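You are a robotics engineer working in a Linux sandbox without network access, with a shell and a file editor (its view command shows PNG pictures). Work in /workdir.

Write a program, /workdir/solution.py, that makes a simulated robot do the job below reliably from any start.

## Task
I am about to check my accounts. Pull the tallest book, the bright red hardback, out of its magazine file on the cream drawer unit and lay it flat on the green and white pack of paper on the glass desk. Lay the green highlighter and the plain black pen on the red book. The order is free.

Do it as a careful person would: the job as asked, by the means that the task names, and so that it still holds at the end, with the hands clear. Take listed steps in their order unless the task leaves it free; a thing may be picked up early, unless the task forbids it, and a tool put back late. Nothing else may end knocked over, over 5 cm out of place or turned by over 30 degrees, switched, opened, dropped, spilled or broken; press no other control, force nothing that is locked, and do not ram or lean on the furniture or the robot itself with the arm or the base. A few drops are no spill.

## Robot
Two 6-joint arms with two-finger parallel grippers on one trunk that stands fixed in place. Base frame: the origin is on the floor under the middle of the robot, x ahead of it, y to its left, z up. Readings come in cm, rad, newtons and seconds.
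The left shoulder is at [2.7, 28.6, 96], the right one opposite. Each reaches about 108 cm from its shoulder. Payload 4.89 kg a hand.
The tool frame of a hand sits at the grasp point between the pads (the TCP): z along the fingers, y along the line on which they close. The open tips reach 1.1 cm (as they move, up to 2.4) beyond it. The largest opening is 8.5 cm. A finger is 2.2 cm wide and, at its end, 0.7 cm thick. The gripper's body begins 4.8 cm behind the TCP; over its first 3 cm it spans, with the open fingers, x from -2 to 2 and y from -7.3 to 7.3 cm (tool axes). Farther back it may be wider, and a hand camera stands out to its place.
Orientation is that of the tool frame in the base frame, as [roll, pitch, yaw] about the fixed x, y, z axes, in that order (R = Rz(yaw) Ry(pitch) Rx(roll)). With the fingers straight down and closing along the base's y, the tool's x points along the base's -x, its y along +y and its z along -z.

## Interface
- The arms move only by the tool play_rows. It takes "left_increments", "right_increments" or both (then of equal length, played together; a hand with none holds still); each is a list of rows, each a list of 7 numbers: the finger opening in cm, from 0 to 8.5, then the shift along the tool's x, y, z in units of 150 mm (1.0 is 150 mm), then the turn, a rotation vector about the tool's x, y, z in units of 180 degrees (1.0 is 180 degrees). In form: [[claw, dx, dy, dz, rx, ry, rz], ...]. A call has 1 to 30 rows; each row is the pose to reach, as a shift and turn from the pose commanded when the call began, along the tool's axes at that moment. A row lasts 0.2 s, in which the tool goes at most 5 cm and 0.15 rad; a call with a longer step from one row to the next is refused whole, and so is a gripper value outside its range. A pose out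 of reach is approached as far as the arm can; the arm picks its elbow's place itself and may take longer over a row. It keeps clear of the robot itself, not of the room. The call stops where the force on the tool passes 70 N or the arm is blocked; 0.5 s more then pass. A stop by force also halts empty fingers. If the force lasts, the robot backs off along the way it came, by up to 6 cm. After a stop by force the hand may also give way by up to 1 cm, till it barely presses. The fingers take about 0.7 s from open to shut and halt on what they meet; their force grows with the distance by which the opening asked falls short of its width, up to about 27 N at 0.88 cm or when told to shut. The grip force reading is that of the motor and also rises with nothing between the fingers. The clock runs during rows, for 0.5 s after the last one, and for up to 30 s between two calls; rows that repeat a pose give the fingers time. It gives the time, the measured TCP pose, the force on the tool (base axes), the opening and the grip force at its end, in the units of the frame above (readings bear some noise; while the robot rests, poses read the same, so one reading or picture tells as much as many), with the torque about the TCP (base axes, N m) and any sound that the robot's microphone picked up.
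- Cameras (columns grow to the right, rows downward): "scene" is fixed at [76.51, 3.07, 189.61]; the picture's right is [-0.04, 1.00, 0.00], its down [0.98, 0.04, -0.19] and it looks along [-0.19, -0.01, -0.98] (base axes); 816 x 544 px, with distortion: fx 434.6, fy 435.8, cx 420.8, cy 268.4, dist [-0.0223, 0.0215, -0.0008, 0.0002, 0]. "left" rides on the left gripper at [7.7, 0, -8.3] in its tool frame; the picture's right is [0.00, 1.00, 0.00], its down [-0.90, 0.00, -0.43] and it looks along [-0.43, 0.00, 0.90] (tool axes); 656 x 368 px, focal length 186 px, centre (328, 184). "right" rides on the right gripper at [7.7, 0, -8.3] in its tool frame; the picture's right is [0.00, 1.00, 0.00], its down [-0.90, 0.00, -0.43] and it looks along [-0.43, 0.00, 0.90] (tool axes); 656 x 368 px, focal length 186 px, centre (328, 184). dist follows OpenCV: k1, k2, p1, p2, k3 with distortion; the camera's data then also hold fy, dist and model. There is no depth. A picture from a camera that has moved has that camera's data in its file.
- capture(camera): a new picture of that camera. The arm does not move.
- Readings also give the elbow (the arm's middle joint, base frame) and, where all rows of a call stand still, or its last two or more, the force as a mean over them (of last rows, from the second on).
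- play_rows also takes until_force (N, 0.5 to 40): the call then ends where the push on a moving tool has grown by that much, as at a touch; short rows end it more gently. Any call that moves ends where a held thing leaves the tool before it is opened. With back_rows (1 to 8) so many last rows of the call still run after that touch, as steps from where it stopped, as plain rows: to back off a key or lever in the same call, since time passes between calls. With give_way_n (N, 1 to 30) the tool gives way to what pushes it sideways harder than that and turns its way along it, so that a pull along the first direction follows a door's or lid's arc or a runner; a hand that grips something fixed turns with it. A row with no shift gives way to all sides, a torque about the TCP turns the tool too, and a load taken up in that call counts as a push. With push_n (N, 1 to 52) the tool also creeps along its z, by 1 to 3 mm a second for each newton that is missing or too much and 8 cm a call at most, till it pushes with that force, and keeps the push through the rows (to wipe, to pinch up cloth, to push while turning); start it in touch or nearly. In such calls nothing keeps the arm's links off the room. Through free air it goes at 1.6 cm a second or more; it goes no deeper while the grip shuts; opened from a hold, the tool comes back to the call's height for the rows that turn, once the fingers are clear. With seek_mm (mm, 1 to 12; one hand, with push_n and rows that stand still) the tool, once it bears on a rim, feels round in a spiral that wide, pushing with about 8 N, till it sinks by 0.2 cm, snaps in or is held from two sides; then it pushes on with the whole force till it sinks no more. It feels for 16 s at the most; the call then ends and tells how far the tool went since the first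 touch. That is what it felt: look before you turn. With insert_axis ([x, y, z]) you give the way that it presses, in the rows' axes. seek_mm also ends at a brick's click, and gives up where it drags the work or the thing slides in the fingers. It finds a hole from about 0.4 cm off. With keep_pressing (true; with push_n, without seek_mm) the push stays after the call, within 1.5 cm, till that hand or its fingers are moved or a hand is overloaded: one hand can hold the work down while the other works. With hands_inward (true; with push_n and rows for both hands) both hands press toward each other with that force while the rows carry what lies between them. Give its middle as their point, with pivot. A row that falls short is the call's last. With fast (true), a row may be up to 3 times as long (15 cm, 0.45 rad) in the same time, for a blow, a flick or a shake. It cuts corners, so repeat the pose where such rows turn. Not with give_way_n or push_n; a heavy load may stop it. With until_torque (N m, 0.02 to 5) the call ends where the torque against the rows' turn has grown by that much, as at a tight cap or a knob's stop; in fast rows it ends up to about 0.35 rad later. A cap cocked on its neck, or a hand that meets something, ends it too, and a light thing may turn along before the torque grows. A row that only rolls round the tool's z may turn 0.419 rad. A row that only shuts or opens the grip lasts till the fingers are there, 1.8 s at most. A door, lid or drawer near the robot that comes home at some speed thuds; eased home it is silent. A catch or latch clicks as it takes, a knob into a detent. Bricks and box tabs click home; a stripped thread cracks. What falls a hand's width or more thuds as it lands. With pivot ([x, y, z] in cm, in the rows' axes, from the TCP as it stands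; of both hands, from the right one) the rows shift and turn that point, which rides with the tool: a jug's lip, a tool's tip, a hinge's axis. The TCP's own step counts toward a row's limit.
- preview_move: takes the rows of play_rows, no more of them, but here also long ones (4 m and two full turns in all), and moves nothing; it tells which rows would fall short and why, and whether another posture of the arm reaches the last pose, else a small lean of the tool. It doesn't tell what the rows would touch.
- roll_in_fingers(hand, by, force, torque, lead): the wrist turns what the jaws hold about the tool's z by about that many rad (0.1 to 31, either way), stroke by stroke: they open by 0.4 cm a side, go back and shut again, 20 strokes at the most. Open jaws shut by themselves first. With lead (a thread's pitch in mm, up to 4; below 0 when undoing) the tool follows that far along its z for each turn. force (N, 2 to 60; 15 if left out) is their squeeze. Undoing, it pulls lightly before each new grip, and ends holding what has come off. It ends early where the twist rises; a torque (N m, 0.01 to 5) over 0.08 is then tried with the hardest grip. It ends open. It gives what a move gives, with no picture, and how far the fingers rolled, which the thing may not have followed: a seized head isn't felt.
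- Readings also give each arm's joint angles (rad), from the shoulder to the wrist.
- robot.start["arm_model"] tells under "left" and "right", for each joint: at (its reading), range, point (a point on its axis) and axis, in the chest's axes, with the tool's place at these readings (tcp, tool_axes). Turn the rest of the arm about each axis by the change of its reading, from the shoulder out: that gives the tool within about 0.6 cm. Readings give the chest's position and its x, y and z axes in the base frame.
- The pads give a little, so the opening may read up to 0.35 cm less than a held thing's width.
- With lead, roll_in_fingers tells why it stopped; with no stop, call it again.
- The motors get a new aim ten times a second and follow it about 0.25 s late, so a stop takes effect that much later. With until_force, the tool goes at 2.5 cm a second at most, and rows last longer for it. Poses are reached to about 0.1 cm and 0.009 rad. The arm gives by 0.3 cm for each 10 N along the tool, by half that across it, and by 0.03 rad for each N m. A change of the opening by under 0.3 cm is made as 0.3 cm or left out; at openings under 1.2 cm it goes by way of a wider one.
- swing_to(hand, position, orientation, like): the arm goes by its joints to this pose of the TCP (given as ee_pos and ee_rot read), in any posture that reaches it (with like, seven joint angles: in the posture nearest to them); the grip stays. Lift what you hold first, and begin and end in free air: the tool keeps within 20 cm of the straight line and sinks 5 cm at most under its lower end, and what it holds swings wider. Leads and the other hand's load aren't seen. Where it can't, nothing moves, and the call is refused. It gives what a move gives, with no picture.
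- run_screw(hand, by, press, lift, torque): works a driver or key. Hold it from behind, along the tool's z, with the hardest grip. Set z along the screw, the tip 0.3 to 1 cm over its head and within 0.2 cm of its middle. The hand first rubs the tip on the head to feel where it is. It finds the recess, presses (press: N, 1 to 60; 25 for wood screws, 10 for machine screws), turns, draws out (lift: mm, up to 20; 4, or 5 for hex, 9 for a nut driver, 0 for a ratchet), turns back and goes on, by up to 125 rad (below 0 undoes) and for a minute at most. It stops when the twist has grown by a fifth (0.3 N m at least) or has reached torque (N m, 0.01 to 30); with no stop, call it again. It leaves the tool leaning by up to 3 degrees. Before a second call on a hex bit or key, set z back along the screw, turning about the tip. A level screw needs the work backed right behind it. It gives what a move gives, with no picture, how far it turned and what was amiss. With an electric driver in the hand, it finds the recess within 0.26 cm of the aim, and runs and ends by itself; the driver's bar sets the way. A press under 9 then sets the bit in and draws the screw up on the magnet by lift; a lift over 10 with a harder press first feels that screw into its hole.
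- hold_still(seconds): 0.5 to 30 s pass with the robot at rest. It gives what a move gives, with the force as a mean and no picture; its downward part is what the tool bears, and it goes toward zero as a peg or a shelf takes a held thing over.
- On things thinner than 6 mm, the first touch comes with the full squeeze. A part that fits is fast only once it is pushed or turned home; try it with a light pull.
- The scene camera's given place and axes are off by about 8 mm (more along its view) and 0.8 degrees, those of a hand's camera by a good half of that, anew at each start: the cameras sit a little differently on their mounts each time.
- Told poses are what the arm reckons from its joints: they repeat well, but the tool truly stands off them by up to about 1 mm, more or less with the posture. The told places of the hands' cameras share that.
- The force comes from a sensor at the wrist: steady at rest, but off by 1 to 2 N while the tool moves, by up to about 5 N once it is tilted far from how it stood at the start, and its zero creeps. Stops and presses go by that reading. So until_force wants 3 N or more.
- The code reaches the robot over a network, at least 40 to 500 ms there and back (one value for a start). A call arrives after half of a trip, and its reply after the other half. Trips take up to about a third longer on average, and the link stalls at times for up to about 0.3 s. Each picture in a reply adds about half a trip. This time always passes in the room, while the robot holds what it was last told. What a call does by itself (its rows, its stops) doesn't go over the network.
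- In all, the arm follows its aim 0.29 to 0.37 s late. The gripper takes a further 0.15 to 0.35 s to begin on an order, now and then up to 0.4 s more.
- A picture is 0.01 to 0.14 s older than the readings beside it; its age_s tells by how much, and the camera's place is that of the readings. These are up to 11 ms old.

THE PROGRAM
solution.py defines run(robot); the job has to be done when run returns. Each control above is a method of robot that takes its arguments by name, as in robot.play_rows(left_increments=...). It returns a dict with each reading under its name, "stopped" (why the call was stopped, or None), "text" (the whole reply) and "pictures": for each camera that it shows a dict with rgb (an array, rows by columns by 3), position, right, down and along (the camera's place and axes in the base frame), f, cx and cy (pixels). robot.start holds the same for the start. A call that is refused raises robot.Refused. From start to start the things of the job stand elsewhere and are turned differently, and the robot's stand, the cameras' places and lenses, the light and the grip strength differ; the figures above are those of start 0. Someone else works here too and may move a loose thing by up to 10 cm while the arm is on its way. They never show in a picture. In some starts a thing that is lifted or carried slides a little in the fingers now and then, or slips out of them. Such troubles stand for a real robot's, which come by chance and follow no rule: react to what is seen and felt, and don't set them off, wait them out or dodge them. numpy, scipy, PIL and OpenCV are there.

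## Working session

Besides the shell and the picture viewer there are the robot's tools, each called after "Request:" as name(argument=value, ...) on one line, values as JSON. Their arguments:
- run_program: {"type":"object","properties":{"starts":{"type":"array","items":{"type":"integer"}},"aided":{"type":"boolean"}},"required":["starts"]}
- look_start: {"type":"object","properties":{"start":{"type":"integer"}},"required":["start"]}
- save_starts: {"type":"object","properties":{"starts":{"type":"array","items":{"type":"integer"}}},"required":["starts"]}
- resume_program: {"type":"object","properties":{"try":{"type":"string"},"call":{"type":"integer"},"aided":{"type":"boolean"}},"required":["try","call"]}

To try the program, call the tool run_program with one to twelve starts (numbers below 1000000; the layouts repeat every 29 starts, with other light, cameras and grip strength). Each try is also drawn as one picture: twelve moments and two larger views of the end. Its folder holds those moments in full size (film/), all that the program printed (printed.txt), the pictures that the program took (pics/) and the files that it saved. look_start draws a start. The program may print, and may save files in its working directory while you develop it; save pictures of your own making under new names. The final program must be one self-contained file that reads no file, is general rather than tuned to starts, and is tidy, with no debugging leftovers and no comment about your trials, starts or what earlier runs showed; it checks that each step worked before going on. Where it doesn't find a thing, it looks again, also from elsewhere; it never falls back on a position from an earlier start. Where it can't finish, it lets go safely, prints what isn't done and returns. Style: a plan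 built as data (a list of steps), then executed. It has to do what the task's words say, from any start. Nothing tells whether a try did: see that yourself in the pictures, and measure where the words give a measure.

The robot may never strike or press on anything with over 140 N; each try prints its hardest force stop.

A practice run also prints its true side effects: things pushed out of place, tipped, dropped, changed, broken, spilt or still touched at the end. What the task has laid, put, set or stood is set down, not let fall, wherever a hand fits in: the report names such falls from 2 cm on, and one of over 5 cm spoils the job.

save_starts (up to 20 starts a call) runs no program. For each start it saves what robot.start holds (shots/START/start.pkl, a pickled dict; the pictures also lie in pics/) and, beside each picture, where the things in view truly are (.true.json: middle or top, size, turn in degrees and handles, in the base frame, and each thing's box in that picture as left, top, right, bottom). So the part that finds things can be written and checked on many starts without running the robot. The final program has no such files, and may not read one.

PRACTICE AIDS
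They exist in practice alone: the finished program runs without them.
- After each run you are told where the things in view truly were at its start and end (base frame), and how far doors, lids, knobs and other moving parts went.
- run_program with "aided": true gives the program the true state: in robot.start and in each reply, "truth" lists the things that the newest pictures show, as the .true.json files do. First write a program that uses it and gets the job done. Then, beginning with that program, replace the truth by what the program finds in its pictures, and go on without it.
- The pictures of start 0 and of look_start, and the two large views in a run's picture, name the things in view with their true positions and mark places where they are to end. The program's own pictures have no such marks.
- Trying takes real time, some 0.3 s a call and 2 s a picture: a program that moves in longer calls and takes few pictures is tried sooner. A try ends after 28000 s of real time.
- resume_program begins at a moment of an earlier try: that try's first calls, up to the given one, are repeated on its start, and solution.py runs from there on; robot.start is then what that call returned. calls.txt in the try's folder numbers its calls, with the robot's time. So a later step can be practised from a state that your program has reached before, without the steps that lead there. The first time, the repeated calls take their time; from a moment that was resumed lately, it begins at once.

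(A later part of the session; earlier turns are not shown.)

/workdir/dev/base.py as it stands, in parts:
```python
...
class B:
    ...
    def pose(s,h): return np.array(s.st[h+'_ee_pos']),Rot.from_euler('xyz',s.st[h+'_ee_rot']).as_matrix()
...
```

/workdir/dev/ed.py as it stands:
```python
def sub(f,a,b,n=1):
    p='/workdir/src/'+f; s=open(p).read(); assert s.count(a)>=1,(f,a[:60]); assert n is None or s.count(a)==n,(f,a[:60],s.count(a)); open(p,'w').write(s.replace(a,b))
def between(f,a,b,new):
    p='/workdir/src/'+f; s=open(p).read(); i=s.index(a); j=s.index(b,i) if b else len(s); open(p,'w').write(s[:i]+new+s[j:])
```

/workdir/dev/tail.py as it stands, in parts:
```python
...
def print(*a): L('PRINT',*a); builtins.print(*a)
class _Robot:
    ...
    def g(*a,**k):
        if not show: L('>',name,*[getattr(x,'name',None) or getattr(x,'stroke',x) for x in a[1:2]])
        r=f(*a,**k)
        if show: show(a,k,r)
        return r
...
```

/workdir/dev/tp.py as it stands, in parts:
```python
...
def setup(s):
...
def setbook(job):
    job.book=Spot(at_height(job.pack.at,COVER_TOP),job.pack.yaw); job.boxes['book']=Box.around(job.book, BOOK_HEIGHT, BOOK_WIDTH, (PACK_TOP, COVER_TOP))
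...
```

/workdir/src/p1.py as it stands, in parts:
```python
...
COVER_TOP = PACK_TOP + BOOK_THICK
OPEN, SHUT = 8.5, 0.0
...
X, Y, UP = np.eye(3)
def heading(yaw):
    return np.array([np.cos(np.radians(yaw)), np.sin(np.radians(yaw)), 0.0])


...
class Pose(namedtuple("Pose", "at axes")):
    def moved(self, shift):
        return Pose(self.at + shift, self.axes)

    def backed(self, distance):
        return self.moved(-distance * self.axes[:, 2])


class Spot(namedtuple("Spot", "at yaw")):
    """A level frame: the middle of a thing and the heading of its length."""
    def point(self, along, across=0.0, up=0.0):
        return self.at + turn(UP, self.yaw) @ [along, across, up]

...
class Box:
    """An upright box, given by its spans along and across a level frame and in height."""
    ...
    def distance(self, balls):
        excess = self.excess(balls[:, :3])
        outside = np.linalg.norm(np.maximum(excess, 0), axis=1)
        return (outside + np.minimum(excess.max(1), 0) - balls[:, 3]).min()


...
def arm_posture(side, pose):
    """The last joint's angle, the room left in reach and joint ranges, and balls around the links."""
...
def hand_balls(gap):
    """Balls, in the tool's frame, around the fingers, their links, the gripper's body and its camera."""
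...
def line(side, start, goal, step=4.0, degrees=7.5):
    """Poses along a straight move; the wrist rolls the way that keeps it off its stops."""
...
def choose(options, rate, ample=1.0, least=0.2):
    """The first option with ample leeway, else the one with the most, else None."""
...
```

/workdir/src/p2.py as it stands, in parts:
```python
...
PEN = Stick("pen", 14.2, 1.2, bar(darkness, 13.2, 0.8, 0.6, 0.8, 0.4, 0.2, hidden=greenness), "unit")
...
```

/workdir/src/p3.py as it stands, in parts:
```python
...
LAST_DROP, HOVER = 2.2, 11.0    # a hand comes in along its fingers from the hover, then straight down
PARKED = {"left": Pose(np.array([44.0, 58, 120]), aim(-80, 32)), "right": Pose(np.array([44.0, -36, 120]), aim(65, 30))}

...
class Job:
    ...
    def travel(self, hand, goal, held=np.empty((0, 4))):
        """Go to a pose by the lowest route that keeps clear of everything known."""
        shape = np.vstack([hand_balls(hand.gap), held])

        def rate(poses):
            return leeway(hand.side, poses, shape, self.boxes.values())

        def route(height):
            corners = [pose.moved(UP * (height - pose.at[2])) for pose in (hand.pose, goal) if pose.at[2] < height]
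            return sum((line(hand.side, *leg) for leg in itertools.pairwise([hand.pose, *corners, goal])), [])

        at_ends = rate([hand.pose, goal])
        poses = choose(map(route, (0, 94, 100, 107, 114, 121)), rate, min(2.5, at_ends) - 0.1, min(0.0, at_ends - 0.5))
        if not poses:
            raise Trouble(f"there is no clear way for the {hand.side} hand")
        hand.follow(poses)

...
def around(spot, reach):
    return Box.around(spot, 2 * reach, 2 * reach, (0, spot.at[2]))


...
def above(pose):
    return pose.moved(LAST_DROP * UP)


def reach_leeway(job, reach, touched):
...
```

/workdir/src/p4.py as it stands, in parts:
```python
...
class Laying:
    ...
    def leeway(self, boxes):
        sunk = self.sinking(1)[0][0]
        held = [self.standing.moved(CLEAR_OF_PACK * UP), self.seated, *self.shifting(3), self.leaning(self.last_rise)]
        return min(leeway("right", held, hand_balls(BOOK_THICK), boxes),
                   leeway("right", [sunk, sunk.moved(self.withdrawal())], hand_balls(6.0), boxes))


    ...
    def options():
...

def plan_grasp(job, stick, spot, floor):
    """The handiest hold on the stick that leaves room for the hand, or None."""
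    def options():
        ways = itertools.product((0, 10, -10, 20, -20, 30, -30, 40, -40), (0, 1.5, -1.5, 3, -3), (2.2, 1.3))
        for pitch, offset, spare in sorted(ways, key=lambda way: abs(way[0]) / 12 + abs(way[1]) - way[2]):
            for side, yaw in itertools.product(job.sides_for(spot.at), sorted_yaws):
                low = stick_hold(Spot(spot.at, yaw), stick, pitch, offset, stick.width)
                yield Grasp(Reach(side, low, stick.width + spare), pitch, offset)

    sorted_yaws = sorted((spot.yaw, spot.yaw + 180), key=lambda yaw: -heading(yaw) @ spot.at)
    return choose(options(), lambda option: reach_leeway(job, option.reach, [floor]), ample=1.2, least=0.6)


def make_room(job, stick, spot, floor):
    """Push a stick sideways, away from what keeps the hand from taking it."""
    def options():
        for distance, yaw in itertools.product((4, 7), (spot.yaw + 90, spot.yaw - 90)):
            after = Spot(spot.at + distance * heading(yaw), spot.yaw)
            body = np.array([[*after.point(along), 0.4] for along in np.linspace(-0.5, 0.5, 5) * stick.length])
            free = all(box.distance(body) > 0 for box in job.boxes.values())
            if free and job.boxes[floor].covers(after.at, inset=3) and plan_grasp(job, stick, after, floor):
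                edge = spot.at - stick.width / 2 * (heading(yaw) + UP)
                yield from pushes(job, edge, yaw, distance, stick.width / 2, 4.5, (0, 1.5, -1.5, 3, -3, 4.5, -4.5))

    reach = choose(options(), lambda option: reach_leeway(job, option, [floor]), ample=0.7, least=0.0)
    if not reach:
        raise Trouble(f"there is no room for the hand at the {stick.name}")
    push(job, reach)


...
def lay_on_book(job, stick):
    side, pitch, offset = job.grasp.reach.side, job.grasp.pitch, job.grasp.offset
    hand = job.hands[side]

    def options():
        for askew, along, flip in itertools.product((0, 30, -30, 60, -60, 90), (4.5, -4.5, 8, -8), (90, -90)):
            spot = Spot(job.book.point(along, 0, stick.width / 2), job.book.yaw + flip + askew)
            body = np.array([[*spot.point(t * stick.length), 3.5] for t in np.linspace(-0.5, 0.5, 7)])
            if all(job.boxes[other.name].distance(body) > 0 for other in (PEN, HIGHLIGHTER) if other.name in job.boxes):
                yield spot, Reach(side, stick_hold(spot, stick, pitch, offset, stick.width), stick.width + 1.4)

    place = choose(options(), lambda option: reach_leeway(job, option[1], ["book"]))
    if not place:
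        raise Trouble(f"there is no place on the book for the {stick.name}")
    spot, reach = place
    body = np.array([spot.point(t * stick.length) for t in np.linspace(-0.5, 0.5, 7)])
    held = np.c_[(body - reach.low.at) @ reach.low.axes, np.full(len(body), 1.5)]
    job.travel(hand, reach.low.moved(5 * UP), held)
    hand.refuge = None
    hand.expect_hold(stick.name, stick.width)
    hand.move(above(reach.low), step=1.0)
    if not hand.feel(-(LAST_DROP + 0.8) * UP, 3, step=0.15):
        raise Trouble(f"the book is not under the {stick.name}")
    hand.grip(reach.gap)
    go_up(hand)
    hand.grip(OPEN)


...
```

```bash
cd /workdir; cat dev/tail.py dev/mk.py dev/rep.py dev/tp.py dev/ed.py dev/sheet.py; ls runs | tail -20; cat runs/012_start9/log.txt | tail -70
```

```text
# ---- development logging only
import builtins, pickle, traceback, time as _time
np.set_printoptions(precision=2,suppress=True,linewidth=200)
_log=open('log.txt','w'); _data=[]; _n=[0]
def L(*a): builtins.print(*a,file=_log,flush=True)
def print(*a): L('PRINT',*a); builtins.print(*a)
class _Robot:
    def __init__(s,r): s.r=r; s.start=r.start; s.Refused=r.Refused; s.last={}
    def __getattr__(s,name):
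        def call(**kw):
            rep=getattr(s.r,name)(**kw); _n[0]+=1
            if name=='capture':
                for t in rep.get('truth',[]):
                    v=(t['centre'],t.get('yaw'),t.get('tilt')); k=t['name'][:5]
                    if not t['name'].startswith(('red hardback','ream','plain black','highlighter')) or 'cover' in t['name']: continue
                    if s.last.get(k)!=v: L('      truth',k,*v); s.last[k]=v
                L('  #%d cap'%_n[0],kw['camera'])
            else:
                for h in('left','right'):
                    if h+'_increments' in kw or name!='play_rows':
                        L('  #%d %.1f'%(_n[0],rep['time']),h[0],rep[h+'_ee_pos'],'F',rep[h+'_force'],'T',rep[h+'_torque'],'gap',rep[h+'_finger_gap'],{k:v for k,v in kw.items() if 'incr' not in k} or '',(rep['stopped'] or '')[:110],[l for l in rep['text'].split('\n') if 'ound' in l or 'icroph' in l] or '')
            return rep
        return call
def _wrap(name,show=None):
    f=globals()[name]
    def g(*a,**k):
        if not show: L('>',name,*[getattr(x,'name',None) or getattr(x,'stroke',x) for x in a[1:2]])
        r=f(*a,**k)
        if show: show(a,k,r)
        return r
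    globals()[name]=g; return f,g
_names={id(PACK_PRINT):'pack',id(BOOK_EDGE):'edge',id(BOOK_COVER):'cover',id(PEN.pattern):'pen',id(HIGHLIGHTER.pattern):'high'}
def _vs(vs): return [(v.rgb.astype(np.uint8),tuple(v.told),tuple(v.pose),v.focal,v.centre,v.lens) for v in vs]
def _s(a,k,r):
    if len(a[1])>=k.get('votes',2):
        L('    search',_names[id(a[0])],len(a[1]),'z',a[3],'->',r and '%s %.1f'%(r.at,r.yaw),'%.2f'%_BEST[0])
_BEST=[0]
_wrap('search',_s); _wrap('fit_mount',lambda a,k,r:L('    mount',r if r is None else (r[:3],np.degrees(r[3:])),'%.2f'%_BEST[0]))
_wrap('plan_grasp',lambda a,k,r:L('    grasp',r and (r[0].side,r.pitch,r.offset,round(r[0].gap,1),r[0].low.at)))
_m=dict(_wrap(n) for n in 'find_pack calibrate pull_book_out stand_book lower_book book_lies_on_pack centre_book pick_up lay_on_book stick_lies_on_book make_room push'.split())
def _sub(x):
    if callable(x) and x in _m: return _m[x]
    if isinstance(x,list): return [_sub(y) for y in x]
    if isinstance(x,Step): return Step(*[_sub(y) for y in x])
    if type(x) is tuple: return tuple(_sub(y) for y in x)
    return x
PLAN=_sub(PLAN)
_run=run
def run(robot):
    try: _run(_Robot(robot))
    except Exception: L(traceback.format_exc()); raise
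import sys
src=''.join(open(f'/workdir/src/p{i}.py').read() for i in(1,2,3,4))
if len(sys.argv)<2:
    src=src.replace("    return found and refine(pattern, *found)","    _BEST[0]=best\n    return found and refine(pattern, *found)").replace("    return x * spread if mismatch","    _BEST[0]=mismatch\n    return x * spread if mismatch")
    src+=open('/workdir/dev/tail.py').read()
open('/workdir/solution.py','w').write(src); compile(src,'s','exec')
import sys,glob,re
pat=sys.argv[2] if len(sys.argv)>2 else 'PRINT|mount|Trace|Error'
for d in sorted(glob.glob(f'/workdir/runs/{sys.argv[1]}*'),key=lambda s:(s.split('_start')[0],int(s.split('start')[1]))):
    print(d.split('/')[-1])
    for l in open(d+'/log.txt'):
        if re.search(pat,l): print('  ',l.strip()[:170])
import json,glob,time,sys
src=''.join(open(f'../src/p{i}.py').read() for i in(1,2,3,4)); exec(src)
np.set_printoptions(precision=1,suppress=True,linewidth=200)
import pickle
class FR:
    def __init__(s,st): s.start=st
def setup(s):
    T={}
    for f in glob.glob(f'../shots/{s}/pics/*.true.json'):
        j=json.load(open(f)); j=j if isinstance(j,list) else j.get('things',j)
        for t in j: T[t['name'].split()[0]]=Spot(np.array(t['centre'],float),t['yaw'])
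    job=Job(FR(pickle.load(open(f'../shots/{s}/start.pkl','rb'))))
    for h in job.hands.values(): h.pose=PARKED[h.side]
    job.filed=Spot(at_height(T['red'].at,FILED_TOP),0); job.boxes.update(furniture(job.filed)); job.note_pack(Spot(at_height(T['ream'].at,PACK_TOP),T['ream'].yaw))
    return job,T
def setbook(job):
    job.book=Spot(at_height(job.pack.at,COVER_TOP),job.pack.yaw); job.boxes['book']=Box.around(job.book, BOOK_HEIGHT, BOOK_WIDTH, (PACK_TOP, COVER_TOP))
def pitch(p): return round(np.degrees(np.arccos(-p.axes[2,2])))
def push(job,r): print('   push',r.side,pitch(r.low),r.stroke,'%.1f'%reach_leeway(job,r,['unit','desk']),end='')
if __name__=='__main__':
  for s in range(29):
    job,T=setup(s); t=time.time()
    nv=lambda side,tg,S:''.join('x' if leeway(side,[viewpoint(side,tg,*g)],hand_balls(OPEN),job.boxes.values())>1 else '-' for g in S)
    print(s,nv('left',job.pack.at,CALIBRATION_SIGHTS),nv('right',job.pack.at,CALIBRATION_SIGHTS),nv('right',at_height(FILE_AREA.spot.at,FILED_TOP),FILE_SIGHTS),end=' ')
    plan_laying(job); L=job.laying
    print('lay',round((L.yaw+90-job.pack.yaw+90)%180-90),round(pitch(L.hold)),L.last_rise,'%.1f'%L.leeway([b for n,b in job.boxes.items() if n!='pack']),end=' ')
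    setbook(job)
    for n,a in surfaces(job): print(nv(job.sides_for(a.spot.at)[0],at_height(a.spot.at,a.top),SEARCH_SIGHTS),end=' ')
    for st,n in((HIGHLIGHTER,'highlighter'),(PEN,'plain')):
        sp=Spot(at_height(T[n].at,job.boxes[st.home].top+st.width/2),T[n].yaw); g=plan_grasp(job,st,sp,st.home)
        if g: print('|',*g[1],g[0].gap,'%.1f'%reach_leeway(job,g[0],[st.home]),end=' ')
        else:
            try: make_room(job,st,sp,st.home)
            except Trouble as e: print(e,end='')
    print(' t%.1f'%(time.time()-t))
def sub(f,a,b,n=1):
    p='/workdir/src/'+f; s=open(p).read(); assert s.count(a)>=1,(f,a[:60]); assert n is None or s.count(a)==n,(f,a[:60],s.count(a)); open(p,'w').write(s.replace(a,b))
def between(f,a,b,new):
    p='/workdir/src/'+f; s=open(p).read(); i=s.index(a); j=s.index(b,i) if b else len(s); open(p,'w').write(s[:i]+new+s[j:])
import sys,pickle,cv2,numpy as np,glob,os
run=sys.argv[1]; names=sys.argv[2].split(','); cols=int(sys.argv[3]) if len(sys.argv)>3 else 2
ims=[]
for n in names:
    f=f'{run}/{n}.pkl'
    if os.path.exists(f): im=list(pickle.load(open(f,'rb'))['pictures'].values())[0]['rgb'][:,:,::-1].copy()
    else: im=cv2.imread(sorted(glob.glob(f'{run}/pics/{n}*.png')+glob.glob(f'{run}/film/{n}*s.png'))[0])
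    s=min(656/im.shape[1],(368 if len(sys.argv)<5 else 440)/im.shape[0]); im=cv2.resize(im,None,fx=s,fy=s,interpolation=cv2.INTER_AREA)
    o=np.zeros((368 if len(sys.argv)<5 else 440,656,3),np.uint8); o[:im.shape[0],:im.shape[1]]=im[:o.shape[0],:656]
    cv2.putText(o,n,(5,20),0,.7,(0,0,255),2); ims.append(o)
while len(ims)%cols: ims.append(ims[0]*0)
cv2.imwrite('/workdir/v/a.jpg',np.vstack([np.hstack(ims[i:i+cols]) for i in range(0,len(ims),cols)]),[1,92])
009_start13
009_start14
009_start15
009_start16
009_start17
009_start18
009_start19
009_start20
009_start21
009_start23
009_start24
010_start0
010_start15
011_start0
012_start0
012_start17
012_start18
012_start19
012_start24
012_start9
  #213 424.6 r [67.32, -7.39, 73.95] F [-0.1, -1.1, -1.8] T [0.23, -0.01, 0.08] gap 1.16 {'until_force': 15}  
  #214 427.1 r [67.29, -7.41, 71.72] F [0.7, -0.6, -0.7] T [0.15, 0.1, 0.12] gap 1.16 {'until_force': 4} stopped in row 10 (right hand): the force on the tool changed by as much as was asked; the commanded pose now  
  #215 428.6 r [67.29, -7.41, 71.72] F [0.8, -0.8, -1.5] T [0.2, 0.1, 0.11] gap 2.64   
  #216 431.5 r [66.41, -12.78, 81.32] F [0.4, -1.0, -1.7] T [0.22, 0.06, 0.08] gap 2.64   
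  #217 433.4 r [66.4, -12.79, 81.31] F [0.5, -0.7, -1.5] T [0.18, 0.06, 0.08] gap 8.52   
> stick_lies_on_book pen
  #218 437.0 r [48.68, 5.76, 112.75] F [0.6, -0.8, -0.2] T [0.1, 0.06, 0.03] gap 8.52   
  #219 cap right
  #220 439.8 r [50.11, 4.63, 112.88] F [0.0, -0.3, -0.8] T [0.05, 0.03, 0.03] gap 8.52   
  #221 cap right
    search pen 2 z 87.39999999999999 -> None 0.40
  #222 442.4 r [54.07, 10.33, 115.34] F [-0.8, -0.5, -0.4] T [0.06, -0.12, -0.01] gap 8.52   
  #223 cap right
    search pen 3 z 87.39999999999999 -> None 0.40
  #224 446.1 r [52.83, 2.94, 114.65] F [-0.6, 0.0, -1.3] T [0.02, -0.03, 0.0] gap 8.52   
  #225 cap right
    search pen 4 z 87.39999999999999 -> None 0.40
  #226 451.9 r [46.51, 7.9, 114.61] F [1.3, -1.0, 0.3] T [0.16, 0.15, 0.02] gap 8.52   
  #227 cap right
    search pen 5 z 87.39999999999999 -> None 0.40
  #228 455.6 r [41.9, -2.85, 115.44] F [1.4, -0.7, -1.4] T [0.19, 0.1, 0.17] gap 8.52   
  #229 cap right
    search pen 6 z 87.39999999999999 -> None 0.40
> pick_up pen
  #230 459.2 r [67.54, -15.29, 95.12] F [0.6, -0.9, 0.7] T [0.14, 0.09, 0.06] gap 8.52   
  #231 cap right
  #232 462.0 r [68.19, -16.85, 94.99] F [0.5, 0.0, -0.5] T [0.01, 0.07, 0.08] gap 8.52   
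  #233 cap right
    search pen 2 z 69.6 -> [67.28 -7.17 69.6 ] 81.4 0.56
    grasp ('right', 30, 0, 3.4, array([67.25, -7.38, 71.72]))
  #234 464.2 r [66.47, -12.88, 83.47] F [-0.2, -0.6, -1.8] T [0.2, -0.03, 0.03] gap 8.52   
  #235 cap right
    search pen 1 z 69.6 -> [67.31 -7.39 69.6 ] 80.5 0.56
  #236 466.2 r [66.47, -12.89, 83.47] F [-0.1, -0.4, -1.6] T [0.17, -0.01, 0.03] gap 3.36   
  #237 468.4 r [67.18, -7.34, 73.93] F [0.5, -0.7, -1.9] T [0.23, 0.05, 0.09] gap 3.36   
  #238 cap right
    search pen 1 z 69.6 -> [67.19 -7.47 69.6 ] 82.0 0.84
  #239 471.6 r [67.29, -7.39, 71.73] F [0.6, -0.4, -1.4] T [0.13, 0.07, 0.11] gap 3.36 {'until_force': 4}  
  #240 473.4 r [67.29, -7.39, 71.74] F [0.6, -0.6, -1.3] T [0.17, 0.06, 0.1] gap 1.16   
  #241 476.3 r [66.49, -12.85, 83.46] F [0.2, -0.7, -2.4] T [0.25, 0.0, 0.04] gap 1.16   
> lay_on_book pen
PRINT lay the black pen on the book: there is no clear way for the right hand
  #242 477.9 l [44.12, 58.07, 119.9] F [-0.3, 1.2, 0.3] T [-0.17, -0.04, -0.03] gap 8.52 {'seconds': 1.0}  
  #242 477.9 r [66.49, -12.84, 83.45] F [0.2, -1.0, -2.4] T [0.3, -0.01, 0.04] gap 1.16 {'seconds': 1.0}  
  #243 483.0 r [67.24, -7.37, 73.93] F [0.1, -0.6, -1.3] T [0.15, 0.01, 0.07] gap 1.16 {'until_force': 15}  
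  #244 485.5 r [67.29, -7.45, 71.71] F [0.3, -1.2, -1.0] T [0.25, 0.02, 0.1] gap 1.16 {'until_force': 4} stopped in row 10 (right hand): the force on the tool changed by as much as was asked; the commanded pose now  
  #245 487.0 r [67.29, -7.45, 71.71] F [0.4, -0.6, -1.6] T [0.19, 0.04, 0.1] gap 2.64   
  #246 489.9 r [66.51, -12.81, 81.27] F [0.8, -1.0, -1.9] T [0.23, 0.09, 0.11] gap 2.64   
  #247 491.6 r [66.51, -12.81, 81.26] F [0.7, -1.1, -1.8] T [0.23, 0.06, 0.09] gap 8.48   
> stick_lies_on_book pen
  #248 495.2 r [48.57, 5.73, 112.77] F [0.8, -1.3, -0.5] T [0.2, 0.03, 0.08] gap 8.48   
      truth plain [67.2, -7.6, 69.5] -100.0 117
  #249 cap right
  #250 498.0 r [50.13, 4.58, 112.81] F [0.5, -0.7, -1.1] T [0.13, 0.07, 0.04] gap 8.48   
  #251 cap right
    search pen 2 z 87.39999999999999 -> None 0.40
  #252 500.6 r [54.05, 10.42, 115.43] F [0.3, -0.6, -0.1] T [0.08, 0.02, 0.0] gap 8.48   
  #253 cap right
    search pen 3 z 87.39999999999999 -> None 0.40
  #254 504.4 r [52.88, 2.88, 114.64] F [-0.9, -0.4, -0.9] T [0.08, -0.08, -0.02] gap 8.48   
  #255 cap right
    search pen 4 z 87.39999999999999 -> None 0.40
  #256 510.2 r [46.51, 7.84, 114.56] F [0.5, -0.6, 0.4] T [0.09, 0.04, 0.02] gap 8.48   
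  #257 cap right
    search pen 5 z 87.39999999999999 -> None 0.40
  #258 514.0 r [41.98, -2.85, 115.52] F [2.1, -1.1, -1.1] T [0.22, 0.18, 0.23] gap 8.48   
  #259 cap right
    search pen 6 z 87.39999999999999 -> None 0.40
  #260 517.7 r [43.85, -36.0, 120.03] F [0.9, -0.8, -1.8] T [0.21, 0.06, 0.12] gap 8.48   
PRINT Not done: lay the black pen on the book
```

```bash
cd /workdir; grep -n "search\|grasp\|mount\|truth\|PRINT" runs/012_start9/log.txt | head -50; python3 dev/rep.py 012 'mount|PRINT'
```

```text
4:      truth red h [89.0, -7.8, 86.4] 0.0 90
5:      truth ream  [50.0, 6.3, 82.6] 179.0 0
6:      truth plain [70.6, -7.5, 69.7] -87.0 0
7:      truth highl [81.1, 11.1, 80.8] -104.0 0
11:    search pack 3 z 85.2 -> [51.73  6.7  85.2 ] 179.0 0.78
23:    mount (array([ 0.02, -0.08, -0.07]), array([ 0.55, -0.12, -0.17])) 0.17
24:    search pack 5 z 85.2 -> [50.15  6.18 85.2 ] 178.7 0.77
30:    search pack 3 z 85.2 -> [51.72  6.7  85.2 ] 179.0 0.78
42:    mount (array([ 0.17,  0.02, -0.94]), array([-0.52, -0.17,  0.32])) 0.18
43:    search pack 5 z 85.2 -> [50.23  6.37 85.2 ] 179.2 0.70
49:    search edge 2 z 103.6 -> [ 89.33  -7.73 103.6 ] -0.1 1.03
52:    search edge 1 z 103.6 -> [ 88.95  -7.67 103.6 ] 0.2 0.89
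61:      truth red h [61.8, -8.0, 105.4] 0.0 90
63:    search pack 1 z 85.2 -> [50.2   6.06 85.2 ] 178.9 0.74
65:      truth red h [50.2, 6.0, 104.0] 90.0 90
67:    search pack 1 z 85.2 -> [50.3   6.11 85.2 ] 178.5 0.74
83:      truth red h [47.4, 6.2, 86.0] 89.0 0
87:    search cover 2 z 86.8 -> [47.65  6.22 86.8 ] -0.9 0.88
101:      truth red h [50.2, 6.2, 86.0] 89.0 0
105:    search cover 2 z 86.8 -> [50.3   6.23 86.8 ] -0.6 0.85
111:    search high 2 z 80.85 -> [80.92 10.47 80.85] 77.7 0.78
112:    grasp ('left', 0, 0, 3.9, array([80.92, 10.47, 82.5 ]))
115:    search high 1 z 80.85 -> [81.04 10.82 80.85] 75.2 0.84
119:    search high 1 z 80.85 -> [81.03 11.02 80.85] 75.0 0.76
132:      truth highl [54.9, 6.8, 87.6] -90.0 0
136:    search high 2 z 87.64999999999999 -> [54.98  6.33 87.65] 89.8 0.76
143:    search pen 2 z 69.6 -> [ 70.75 -10.07  69.6 ] 91.3 0.44
144:    grasp None
146:    grasp ('right', 10, 0, 3.4, array([ 66.75, -10.02,  71.64]))
157:      truth plain [67.0, -7.4, 69.5] -103.0 127
161:    search pen 2 z 69.6 -> [67.13 -7.02 69.6 ] 78.2 0.52
162:    grasp ('right', 30, 0, 3.4, array([67.09, -7.23, 71.72]))
165:    search pen 1 z 69.6 -> [67.13 -7.35 69.6 ] 77.0 0.50
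169:    search pen 1 z 69.6 -> [66.96 -7.4  69.6 ] 79.8 0.83
174:PRINT lay the black pen on the book: there is no clear way for the right hand
184:      truth plain [67.1, -7.3, 69.5] -102.0 117
188:    search pen 2 z 87.39999999999999 -> None 0.40
191:    search pen 3 z 87.39999999999999 -> None 0.40
194:    search pen 4 z 87.39999999999999 -> None 0.40
197:    search pen 5 z 87.39999999999999 -> None 0.40
200:    search pen 6 z 87.39999999999999 -> None 0.40
206:    search pen 2 z 69.6 -> [67.26 -6.99 69.6 ] 79.5 0.52
207:    grasp ('right', 30, 0, 3.4, array([67.22, -7.2 , 71.72]))
210:    search pen 1 z 69.6 -> [67.33 -7.21 69.6 ] 78.1 0.53
214:    search pen 1 z 69.6 -> [67.08 -7.39 69.6 ] 81.3 0.79
219:PRINT lay the black pen on the book: there is no clear way for the right hand
229:      truth plain [67.1, -7.5, 69.5] -101.0 117
233:    search pen 2 z 87.39999999999999 -> None 0.40
236:    search pen 3 z 87.39999999999999 -> None 0.40
239:    search pen 4 z 87.39999999999999 -> None 0.40
012_start0
   mount (array([-0.39,  0.1 , -0.39]), array([ 0.29, -0.53, -0.27])) 0.13
   mount (array([ 0.1 , -0.32, -0.14]), array([-0.08, -0.1 ,  0.25])) 0.13
   PRINT Done.
012_start9
   mount (array([ 0.02, -0.08, -0.07]), array([ 0.55, -0.12, -0.17])) 0.17
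   mount (array([ 0.17,  0.02, -0.94]), array([-0.52, -0.17,  0.32])) 0.18
   PRINT lay the black pen on the book: there is no clear way for the right hand
   PRINT lay the black pen on the book: there is no clear way for the right hand
   PRINT lay the black pen on the book: there is no clear way for the right hand
   PRINT lay the black pen on the book: there is no clear way for the right hand
   PRINT lay the black pen on the book: there is no clear way for the right hand
   PRINT Not done: lay the black pen on the book
012_start17
   mount (array([ 0.59, -0.21,  0.15]), array([-0.41, -0.21,  0.3 ])) 0.09
   mount (array([-0.35, -0.47, -0.56]), array([-0.22, -0.23, -0.12])) 0.18
   PRINT lay the highlighter on the book: stopped in row 9 (left hand): the held thing left the tool; the commanded pose is now the measured one
   PRINT Done.
012_start18
   mount (array([ 0.12, -0.06,  0.23]), array([-0.62,  0.25,  0.09])) 0.13
   mount (array([-0.42,  0.05, -0.39]), array([-0.61,  0.24,  0.03])) 0.10
   PRINT Done.
012_start19
   mount (array([ 0.08, -0.14, -0.69]), array([-0.25, -0.11, -0.14])) 0.10
   mount (array([-0.15,  0.2 ,  0.46]), array([-0.01,  0.13,  0.23])) 0.12
   PRINT Done.
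012_start24
   mount (array([-0.31, -0.22,  1.38]), array([-0.71,  0.15,  0.45])) 0.12
   mount (array([ 0.15, -0.33,  0.19]), array([-0.49,  0.03,  0.03])) 0.12
   PRINT Done.
```

```bash
cd /workdir; python3 dev/rep.py 012 'search (pen|high)|truth (plain|highl)|PRINT|^> ' | awk '/start9/{p=1} /start1[0-9]|start2|start0/{p=0} !p' | cut -c1-110 | grep -v "^   > \(find\|calib\|pull\|stand\|lower\|book\|centre\)" | head -150
```

```text
012_start0
   truth plain [68.9, -19.1, 69.7] 73.0 0
   truth highl [81.4, 7.2, 80.8] 51.0 0
   > push [ 3.11 -0.02  0.  ]
   > pick_up highlighter
   search high 2 z 80.85 -> [81.57  7.54 80.85] 51.5 0.77
   search high 1 z 80.85 -> [81.67  7.67 80.85] 50.4 0.74
   search high 1 z 80.85 -> [82.04  7.95 80.85] 50.4 0.73
   > lay_on_book highlighter
   > stick_lies_on_book highlighter
   truth highl [54.7, 17.5, 87.6] 90.0 0
   search high 2 z 87.64999999999999 -> [54.69 17.73 87.65] 90.7 0.75
   > pick_up pen
   search pen 2 z 69.6 -> [ 68.71 -19.35  69.6 ] 71.4 0.68
   search pen 1 z 69.6 -> [ 68.95 -19.47  69.6 ] 73.2 0.87
   search pen 1 z 69.6 -> [ 69.   -19.34  69.6 ] 74.0 0.89
   > lay_on_book pen
   > stick_lies_on_book pen
   truth plain [45.6, 18.1, 87.4] 90.0 9
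   search pen 2 z 87.39999999999999 -> [45.38 18.   87.4 ] 88.5 0.65
   PRINT Done.
012_start17
   truth plain [69.1, -8.0, 69.7] 30.0 0
   truth highl [68.0, 0.9, 80.8] 23.0 0
   > push [3.28 0.   0.  ]
   > push [-0.02 -2.28  0.  ]
   > pick_up highlighter
   search high 2 z 80.85 -> [68.29  1.04 80.85] 23.0 0.84
   search high 1 z 80.85 -> [68.64  1.24 80.85] 22.9 0.68
   search high 1 z 80.85 -> [69.06  1.36 80.85] 23.7 0.65
   PRINT lay the highlighter on the book: stopped in row 9 (left hand): the held thing left the tool; the comm
   > stick_lies_on_book highlighter
   truth highl [66.8, 1.0, 80.8] 27.0 36
   search high 2 z 87.64999999999999 -> None 0.35
   search high 3 z 87.64999999999999 -> None 0.35
   search high 4 z 87.64999999999999 -> None 0.35
   search high 5 z 87.64999999999999 -> None 0.35
   search high 6 z 87.64999999999999 -> None 0.35
   > pick_up highlighter
   search high 2 z 80.85 -> [67.05  1.23 80.85] 26.9 0.88
   search high 1 z 80.85 -> [67.45  1.45 80.85] 27.7 0.68
   search high 1 z 80.85 -> [67.81  1.67 80.85] 28.6 0.63
   > lay_on_book highlighter
   > stick_lies_on_book highlighter
   truth highl [54.7, 17.8, 87.6] 89.0 36
   search high 2 z 87.64999999999999 -> [54.66 18.15 87.65] 89.5 0.76
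   > pick_up pen
   search pen 2 z 69.6 -> [68.77 -8.23 69.6 ] 29.9 0.86
   search pen 1 z 69.6 -> [68.58 -8.3  69.6 ] 29.9 0.74
   search pen 1 z 69.6 -> [68.62 -8.37 69.6 ] 30.1 0.74
   > lay_on_book pen
   > stick_lies_on_book pen
   truth plain [45.5, 18.7, 87.4] 89.0 9
   search pen 2 z 87.39999999999999 -> [45.21 18.7  87.4 ] 87.8 0.66
   PRINT Done.
012_start18
   truth plain [71.5, -7.5, 69.7] -91.0 0
   truth highl [75.1, 10.4, 80.8] -160.0 0
   > push [0.7  3.63 0.  ]
   > push [ 3.19 -0.59  0.  ]
   > pick_up highlighter
   search high 2 z 80.85 -> [74.6  10.24 80.85] 19.5 0.80
   search high 1 z 80.85 -> [74.73 10.27 80.85] 19.4 0.78
   search high 1 z 80.85 -> [75.   10.39 80.85] 18.4 0.67
   > lay_on_book highlighter
   > stick_lies_on_book highlighter
   truth highl [50.7, 18.4, 87.6] 169.0 0
   search high 2 z 87.64999999999999 -> [50.42 18.48 87.65] 169.3 0.85
   > pick_up pen
   search pen 2 z 69.6 -> [71.43 -7.76 69.6 ] 90.1 0.54
   > make_room pen
   > push [-4.45 -0.01  0.  ]
   truth plain [67.6, -7.3, 69.5] -100.0 127
   search pen 2 z 69.6 -> [67.68 -7.2  69.6 ] 80.8 0.59
   search pen 1 z 69.6 -> [67.75 -7.16 69.6 ] 80.6 0.66
   search pen 1 z 69.6 -> [67.78 -7.27 69.6 ] 79.6 0.72
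   > lay_on_book pen
   > stick_lies_on_book pen
   truth plain [48.7, 9.5, 87.3] -11.0 127
   search pen 2 z 87.39999999999999 -> [48.32  9.62 87.4 ] 169.5 0.87
   PRINT Done.
012_start19
   truth plain [76.2, -25.3, 69.7] 58.0 0
   truth highl [88.9, -0.1, 80.8] -108.0 0
   > push [3.13 0.01 0.  ]
   > pick_up highlighter
   search high 2 z 80.85 -> [88.62 -0.68 80.85] 74.2 0.84
   > make_room highlighter
   > push [-4.28  1.21  0.  ]
   truth highl [80.8, 5.1, 80.8] -111.0 72
   search high 2 z 80.85 -> [80.56  4.61 80.85] 69.8 0.89
   search high 1 z 80.85 -> [80.73  4.87 80.85] 69.8 0.85
   search high 1 z 80.85 -> [80.78  5.04 80.85] 69.5 0.83
   > lay_on_book highlighter
   > stick_lies_on_book highlighter
   truth highl [59.5, 13.6, 87.6] -90.0 72
   search high 2 z 87.64999999999999 -> [59.48 13.25 87.65] 90.3 0.79
   > pick_up pen
   search pen 2 z 69.6 -> [ 75.91 -25.46  69.6 ] 56.6 0.76
   search pen 1 z 69.6 -> [ 76.02 -25.66  69.6 ] 58.4 0.76
   search pen 1 z 69.6 -> [ 75.94 -25.72  69.6 ] 58.5 0.80
   > lay_on_book pen
   > stick_lies_on_book pen
   truth plain [50.4, 13.3, 87.4] 91.0 9
   search pen 2 z 87.39999999999999 -> [50.18 13.35 87.4 ] 88.6 0.54
   PRINT Done.
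012_start24
   truth plain [66.1, -23.8, 69.7] -176.0 0
   truth highl [68.0, 9.4, 80.8] 89.0 0
   > push [-0.28  3.43  0.  ]
   > push [2.67 0.22 0.  ]
   > pick_up highlighter
   search high 2 z 80.85 -> [68.02  9.71 80.85] 88.4 0.92
   search high 1 z 80.85 -> [67.95  9.7  80.85] 90.1 0.81
   truth highl [75.4, 7.1, 80.8] 62.0 108
   search high 1 z 80.85 -> None 0.35
   search high 2 z 80.85 -> [75.59  7.44 80.85] 62.5 0.93
   search high 1 z 80.85 -> [75.75  7.81 80.85] 62.8 0.89
   search high 1 z 80.85 -> [75.92  7.91 80.85] 61.7 0.81
   > lay_on_book highlighter
   > stick_lies_on_book highlighter
   truth highl [51.5, 14.5, 87.6] -176.0 108
   search high 2 z 87.64999999999999 -> [51.19 14.62 87.65] 4.3 0.91
   > pick_up pen
   search pen 2 z 69.6 -> [ 66.28 -23.76  69.6 ] 5.2 0.71
   search pen 1 z 69.6 -> [ 66.27 -23.84  69.6 ] 4.3 0.71
   search pen 1 z 69.6 -> [ 66.16 -23.79  69.6 ] 4.4 0.82
   > lay_on_book pen
   > stick_lies_on_book pen
   truth plain [52.0, 5.6, 87.4] 5.0 9
   search pen 2 z 87.39999999999999 -> [51.63  5.68 87.4 ] 3.7 0.85
   PRINT Done.
```

```bash
cd /workdir/dev; sed -i 's/print(.|.,\*g\[1\],g\[0\].gap/print("|",g.pitch,g.offset,g[0].gap/' tp.py; cat > t9.py <<'E'
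from tp import *
job,T=setup(9); setbook(job)
job.boxes['highlighter']=Box.around(Spot(np.array([54.98,6.33,87.65]),89.8),12.2,1.7,(COVER_TOP,COVER_TOP+1.7))
sp=Spot(np.array([67.28,-7.17,69.6]),81.4); g=plan_grasp(job,PEN,sp,'unit'); job.grasp=g
h=job.hands['right']; h.pose=above(g.reach.low).backed(HOVER); h.gap=SHUT
def trav(hand,goal,held):
    shape=np.vstack([hand_balls(hand.gap),held])
    print(hand.pose.at,goal.at,arm_posture('right',hand.pose)[:2],arm_posture('right',goal)[:2])
    for height in (0,94,100,107,114,121):
        corners=[pose.moved(UP*(height-pose.at[2])) for pose in (hand.pose,goal) if pose.at[2]<height]
        ps=sum((line(hand.side,*leg) for leg in itertools.pairwise([hand.pose,*corners,goal])),[])
        r=[min([(leeway('right',[p],shape,[b]),n) for n,b in job.boxes.items()]) for p in ps]
        print(height,[(round(float(a),1),n[:2]) for a,n in r])
    raise SystemExit
job.travel=trav
lay_on_book(job,PEN)
E
python3 t9.py
```

```text
[ 66.4 -12.8  83.5] [45.5  6.6 94.5] (np.float64(-1.3242388733388653), np.float64(17.207830992171246)) (np.float64(2.464881035050955), np.float64(9.702379298980901))
0 [(1.0, 'pa'), (0.8, 'pa'), (0.4, 'pa'), (-0.2, 'pa'), (-0.7, 'pa'), (-1.0, 'pa'), (-1.3, 'pa'), (-1.6, 'pa'), (-2.2, 'pa'), (-2.7, 'pa'), (-2.6, 'pa'), (-2.5, 'pa'), (-2.4, 'pa'), (-2.3, 'pa'), (-2.3, 'bo'), (-1.9, 'bo'), (-2.0, 'bo'), (-1.3, 'bo'), (-0.6, 'bo'), (0.2, 'bo'), (1.0, 'bo'), (1.8, 'bo'), (2.6, 'bo'), (3.3, 'bo'), (4.1, 'bo')]
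94 [(-0.5, 'bo'), (0.3, 'bo'), (3.7, 'bo'), (3.3, 'bo'), (3.0, 'bo'), (2.6, 'bo'), (2.3, 'bo'), (2.0, 'bo'), (1.7, 'bo'), (1.4, 'bo'), (1.1, 'bo'), (0.9, 'bo'), (0.8, 'bo'), (0.7, 'bo'), (0.7, 'bo'), (0.7, 'bo'), (0.8, 'bo'), (0.9, 'bo'), (1.1, 'bo'), (1.3, 'bo'), (1.6, 'bo'), (1.9, 'hi'), (2.3, 'bo'), (2.7, 'bo'), (3.0, 'bo'), (3.4, 'bo'), (3.8, 'bo'), (4.1, 'bo')]
100 [(-0.4, 'bo'), (-0.0, 'bo'), (3.1, 'bo'), (5.0, 'fi'), (6.3, 'fi'), (7.1, 'fi'), (7.8, 'fi'), (8.6, 'bo'), (8.2, 'bo'), (7.9, 'bo'), (7.5, 'bo'), (7.2, 'bo'), (7.0, 'bo'), (6.8, 'bo'), (6.6, 'bo'), (6.5, 'bo'), (6.4, 'bo'), (6.4, 'bo'), (6.5, 'bo'), (6.6, 'bo'), (6.4, 'hi'), (6.4, 'hi'), (6.5, 'hi'), (6.7, 'hi'), (7.0, 'hi'), (7.6, 'hi'), (8.3, 'hi'), (8.9, 'bo'), (9.3, 'bo'), (9.6, 'bo'), (6.8, 'bo'), (4.1, 'bo')]
107 [(-0.6, 'bo'), (1.1, 'bo'), (4.8, 'fi'), (5.8, 'fi'), (8.1, 'fi'), (8.8, 'fi'), (8.9, 'fi'), (9.0, 'fi'), (9.2, 'fi'), (9.5, 'fi'), (9.8, 'fi'), (10.1, 'fi'), (10.5, 'fi'), (11.0, 'fi'), (11.6, 'fi'), (12.3, 'fi'), (13.0, 'fi'), (13.4, 'bo'), (13.2, 'hi'), (13.0, 'hi'), (12.8, 'hi'), (12.8, 'hi'), (12.8, 'hi'), (13.1, 'hi'), (13.3, 'hi'), (13.6, 'hi'), (13.4, 'bo'), (12.5, 'bo'), (11.6, 'bo'), (10.7, 'bo'), (9.7, 'bo'), (9.7, 'bo'), (9.7, 'bo'), (7.2, 'bo'), (4.1, 'bo')]
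114 [(-0.6, 'bo'), (0.9, 'bo'), (4.6, 'bo'), (5.6, 'fi'), (7.9, 'fi'), (8.6, 'fi'), (10.4, 'fi'), (13.0, 'fi'), (12.9, 'fi'), (12.8, 'fi'), (12.8, 'fi'), (12.8, 'fi'), (12.9, 'fi'), (13.0, 'fi'), (13.2, 'fi'), (13.5, 'fi'), (13.9, 'fi'), (14.3, 'fi'), (14.9, 'fi'), (15.5, 'bo'), (15.0, 'bo'), (14.4, 'bo'), (13.8, 'bo'), (13.1, 'bo'), (12.5, 'bo'), (11.7, 'bo'), (11.0, 'bo'), (10.2, 'bo'), (9.4, 'bo'), (8.6, 'bo'), (7.7, 'bo'), (6.9, 'bo'), (6.0, 'bo'), (8.1, 'bo'), (9.7, 'bo'), (9.7, 'bo'), (8.0, 'bo'), (4.1, 'bo')]
121 [(-0.6, 'bo'), (0.7, 'bo'), (4.4, 'bo'), (5.5, 'fi'), (7.7, 'fi'), (8.5, 'fi'), (10.1, 'fi'), (12.6, 'fi'), (15.6, 'fi'), (14.5, 'bo'), (14.5, 'bo'), (14.3, 'bo'), (14.1, 'bo'), (13.9, 'bo'), (13.7, 'bo'), (13.4, 'bo'), (13.1, 'bo'), (12.7, 'bo'), (12.3, 'bo'), (11.9, 'bo'), (11.4, 'bo'), (10.9, 'bo'), (10.4, 'bo'), (9.8, 'bo'), (9.2, 'bo'), (8.6, 'bo'), (7.9, 'bo'), (7.2, 'bo'), (6.5, 'bo'), (5.8, 'bo'), (5.0, 'bo'), (4.2, 'bo'), (3.4, 'bo'), (2.6, 'bo'), (1.8, 'bo'), (4.1, 'bo'), (6.3, 'bo'), (8.4, 'bo'), (9.7, 'bo'), (9.7, 'bo'), (7.9, 'bo'), (4.1, 'bo')]
```

```bash
cd /workdir/dev; cat > e.py <<'E'
from ed import *
between('p3.py','        def route(height):','        if not poses:','''        def routes():
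            for aside, height in itertools.product(SIDESTEPS, ROUTE_HEIGHTS):
                up, down = ([pose.moved(aside), pose.moved(aside + UP * (height - pose.at[2]))]
                            if pose.at[2] < height else [] for pose in (hand.pose, goal))
                corners = [hand.pose, *up, *reversed(down), goal]
                yield [pose for a, b in zip(corners, corners[1:]) for pose in line(hand.side, a, b)]

        at_ends = rate([hand.pose, goal])
        poses = choose(routes(), rate, ample=min(2.5, at_ends) - 0.1, least=min(0.0, at_ends) - 0.5)
''')
sub('p3.py','PARKED = {','''ROUTE_HEIGHTS = (0, 94, 100, 107, 114, 121)
SIDESTEPS = [np.zeros(3), *(5 * heading(yaw) for yaw in (-90, 180, 0, 90))]
PARKED = {''')
sub('p4.py','''def plan_grasp(job, stick, spot, floor):''','''def stick_balls(spot, stick, radius):
    return np.array([[*spot.point(t * stick.length), radius] for t in np.linspace(-0.5, 0.5, 9)])


def in_hand(balls, pose):
    return np.c_[(balls[:, :3] - pose.at) @ pose.axes, balls[:, 3]]


def plan_grasp(job, stick, spot, floor):''')
between('p4.py','    sorted_yaws = sorted(','def make_room','''    def rate(grasp):
        side, low = grasp.reach.side, grasp.reach.low
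        room = reach_leeway(job, grasp.reach, [floor])
        if room < 0:
            return room
        lifted = [above(low).backed(distance) for distance in np.linspace(HOVER / 2, HOVER, 6)]
        held = in_hand(stick_balls(spot, stick, stick.width / 2), low)
        return min(room, leeway(side, lifted, held, job.boxes.values()))

    sorted_yaws = sorted((spot.yaw, spot.yaw + 180), key=lambda yaw: -heading(yaw) @ spot.at)
    return choose(options(), rate, ample=1.2, least=0.6)


''')
sub('p4.py','''            body = np.array([[*after.point(along), 0.4] for along in np.linspace(-0.5, 0.5, 5) * stick.length])
            free = all(box.distance(body) > 0 for box in job.boxes.values())
''','''            free = all(box.distance(stick_balls(after, stick, 0.4)) > 0 for box in job.boxes.values())
''')
sub('p4.py','''            body = np.array([[*spot.point(t * stick.length), 3.5] for t in np.linspace(-0.5, 0.5, 7)])
''','''            body = stick_balls(spot, stick, 3.5)
''')
sub('p4.py','''    body = np.array([spot.point(t * stick.length) for t in np.linspace(-0.5, 0.5, 7)])
    held = np.c_[(body - reach.low.at) @ reach.low.axes, np.full(len(body), 1.5)]
    job.travel(hand, reach.low.moved(5 * UP), held)
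''','''    job.travel(hand, reach.low.moved(5 * UP), in_hand(stick_balls(spot, stick, 1.5), reach.low))
''')
E
python3 e.py; python3 tp.py
```

```text
0 xxxxx xxxxx -xxx lay 0 35 38 1.9 xx--xx xxxxxx xxxxxx xxxxxx | 10 0 3.9000000000000004 2.0 | 10 0 3.4000000000000004 1.7  t0.1
1 xxxxx xxxxx -xxx lay 0 20 25 4.6 xx--xx xxxxxx xxxxxx xxxxxx | 0 0 3.9000000000000004 2.6 | 0 0 3.4000000000000004 2.5  t0.0
2 xxxxx xxxxx -xxx lay 0 35 25 3.5 xx--xx xx-xxx xxxxxx xxxxxx | 0 1.5 3.9000000000000004 1.6 | 0 0 3.4000000000000004 2.6  t0.1
3 xxxxx xxxxx -xxx lay 0 20 25 2.5 xx--xx xxxxxx xxxxxx xxxxxx | 0 0 3.9000000000000004 2.8 | 0 0 3.4000000000000004 3.9  t0.0
4 xxxxx xxxxx -xxx lay 0 35 38 1.9 xx--xx xx-xxx xxxxxx xxxxxx | 10 0 3.9000000000000004 1.3 | 0 0 3.4000000000000004 3.9  t0.1
5 xxxxx xxxxx -xxx lay 0 35 38 1.9 xx--xx xx-xxx xxxxxx xxxxxx | 0 0 3.9000000000000004 3.9 | 10 0 3.4000000000000004 3.9  t0.1
6 xxxxx xxxxx -xxx lay 0 35 38 1.9 xx--xx xx-xxx xxxxxx xxxxxx | 10 0 3.9000000000000004 3.1 | 30 3 3.4000000000000004 1.1  t0.7
7 xxxxx xxxxx -xxx lay 0 20 25 2.5 xx--xx xx-xxx xxxxxx xxxxxx | 0 0 3.9000000000000004 3.9 | 0 0 3.4000000000000004 3.4  t0.0
8 xxxxx xxxxx -xxx lay 0 35 38 1.9 xx--xx xxxxxx xxxxxx xxxxxx | 0 0 3.9000000000000004 3.2 | 0 0 3.4000000000000004 3.1  t0.0
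9 xxxxx xxxxx -xxx lay 0 35 38 1.9 xx--xx xxxxxx xxxxxx xxxxxx | 0 0 3.9000000000000004 2.1    push right 12 [-4.4 -0.2  0. ] 0.6 t1.0
10 xxxxx xxxxx -xxx lay 0 35 38 1.9 xx--xx xx-xxx xxxxxx xxxxxx | -10 0 3.9000000000000004 1.5 | 40 -1.5 3.4000000000000004 1.9  t0.5
11 xxxxx xxxxx -xxx lay 0 35 38 1.9 xx--xx xx-xxx xxxxxx xxxxxx | 0 0 3.9000000000000004 1.3 | 30 0 3.4000000000000004 2.0  t0.2
12 xxxxx xxxxx -xxx lay 0 35 25 2.6 xx--xx xx-xxx xxxxxx xxxxxx | 0 0 3.9000000000000004 3.9 | 0 0 3.4000000000000004 3.9  t0.0
13 xxxxx xxxxx -xxx lay 0 20 25 3.0 xx--xx xxxxxx xxxxxx xxxxxx | 0 0 3.9000000000000004 3.9 | 0 0 3.4000000000000004 2.4  t0.0
14 xxxxx xxxxx -xxx lay 0 35 38 1.9 xx--xx xxxxxx xxxxxx xxxxxx | -20 0 3.9000000000000004 2.4 | 30 0 3.4000000000000004 3.4  t0.3
15 xxxxx xxxxx -xxx lay 0 10 25 0.5 xx--xx xxxxxx xxxxxx xxxxxx | 0 0 3.9000000000000004 3.9    push right 24 [-4.4  0.6  0. ] 1.0 t0.4
16 xxxxx xxxxx -xxx lay 0 35 38 1.9 xx--xx xx-xxx xxxxxx xxxxxx | 0 0 3.9000000000000004 3.1 | 10 0 3.4000000000000004 2.6  t0.1
17 xxxxx xxxxx -xxx lay 0 35 38 1.9 xx--xx xxxxxx xxxxxx xxxxxx | 0 1.5 3.9000000000000004 1.3 | 40 0 3.4000000000000004 1.8  t0.4
18 xxxxx xxxxx -xxx lay 0 14 25 2.5 xx--xx xxxxxx xxxxxx xxxxxx | 0 0 3.9000000000000004 3.9    push right 24 [-4.4  0.1  0. ] 1.1 t0.9
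19 xxxxx xxxxx -xxx lay 0 35 38 1.9 xx--xx xx-xxx xxxxxx xxxxxx    push left 24 [-4.2  1.4  0. ] 1.2| 30 0 3.4000000000000004 1.6  t0.7
20 xxxxx xxxxx -xxx lay 0 13 25 2.2 xx--xx xx-xxx xxxxxx xxxxxx | 0 0 3.9000000000000004 3.9    push right 12 [-4.4 -0.6  0. ] 1.0 t0.6
21 xxxxx xxxxx -xxx lay 0 35 38 1.9 xx--xx xxxxxx xxxxxx xxxxxx | 0 0 3.9000000000000004 3.9 | 0 0 3.4000000000000004 3.9  t0.0
22 xxxxx xxxxx -xxx lay 0 35 38 1.9 xx--xx xxxxxx xxxxxx xxxxxx | 0 0 3.9000000000000004 2.0 | 0 0 3.4000000000000004 1.4  t0.0
23 xxxxx xxxxx -xxx lay 0 19 25 5.1 xx--xx xxxxxx xxxxxx xxxxxx | 0 1.5 3.9000000000000004 1.2 | 0 0 3.4000000000000004 3.9  t0.1
24 xxxxx xxxxx -xxx lay 0 20 25 0.8 xx--xx xxxxxx xxxxxx xxxxxx    push left 0 [ 4.4 -0.1  0. ] 0.8| 0 0 3.4000000000000004 3.9  t1.1
25 xxxxx xxxxx -xxx lay 0 35 38 1.9 xx--xx xx-xxx xxxxxx xxxxxx | 0 0 3.9000000000000004 2.4 | 0 0 3.4000000000000004 3.4  t0.0
26 xxxxx xxxxx -xxx lay 0 35 38 1.9 xx--xx xxxxxx xxxxxx xxxxxx | 0 0 3.9000000000000004 2.1 | 0 0 3.4000000000000004 1.5  t0.0
27 xxxxx xxxxx -xxx lay 0 35 38 1.9 xx--xx xxxxxx xxxxxx xxxxxx | 0 0 3.9000000000000004 3.4 | 0 0 3.4000000000000004 2.6  t0.0
28 xxxxx xxxxx -xxx lay 0 35 38 1.9 xx--xx xxxxxx xxxxxx xxxxxx | 0 0 3.9000000000000004 3.3 | 0 0 3.4000000000000004 3.6  t0.0
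```

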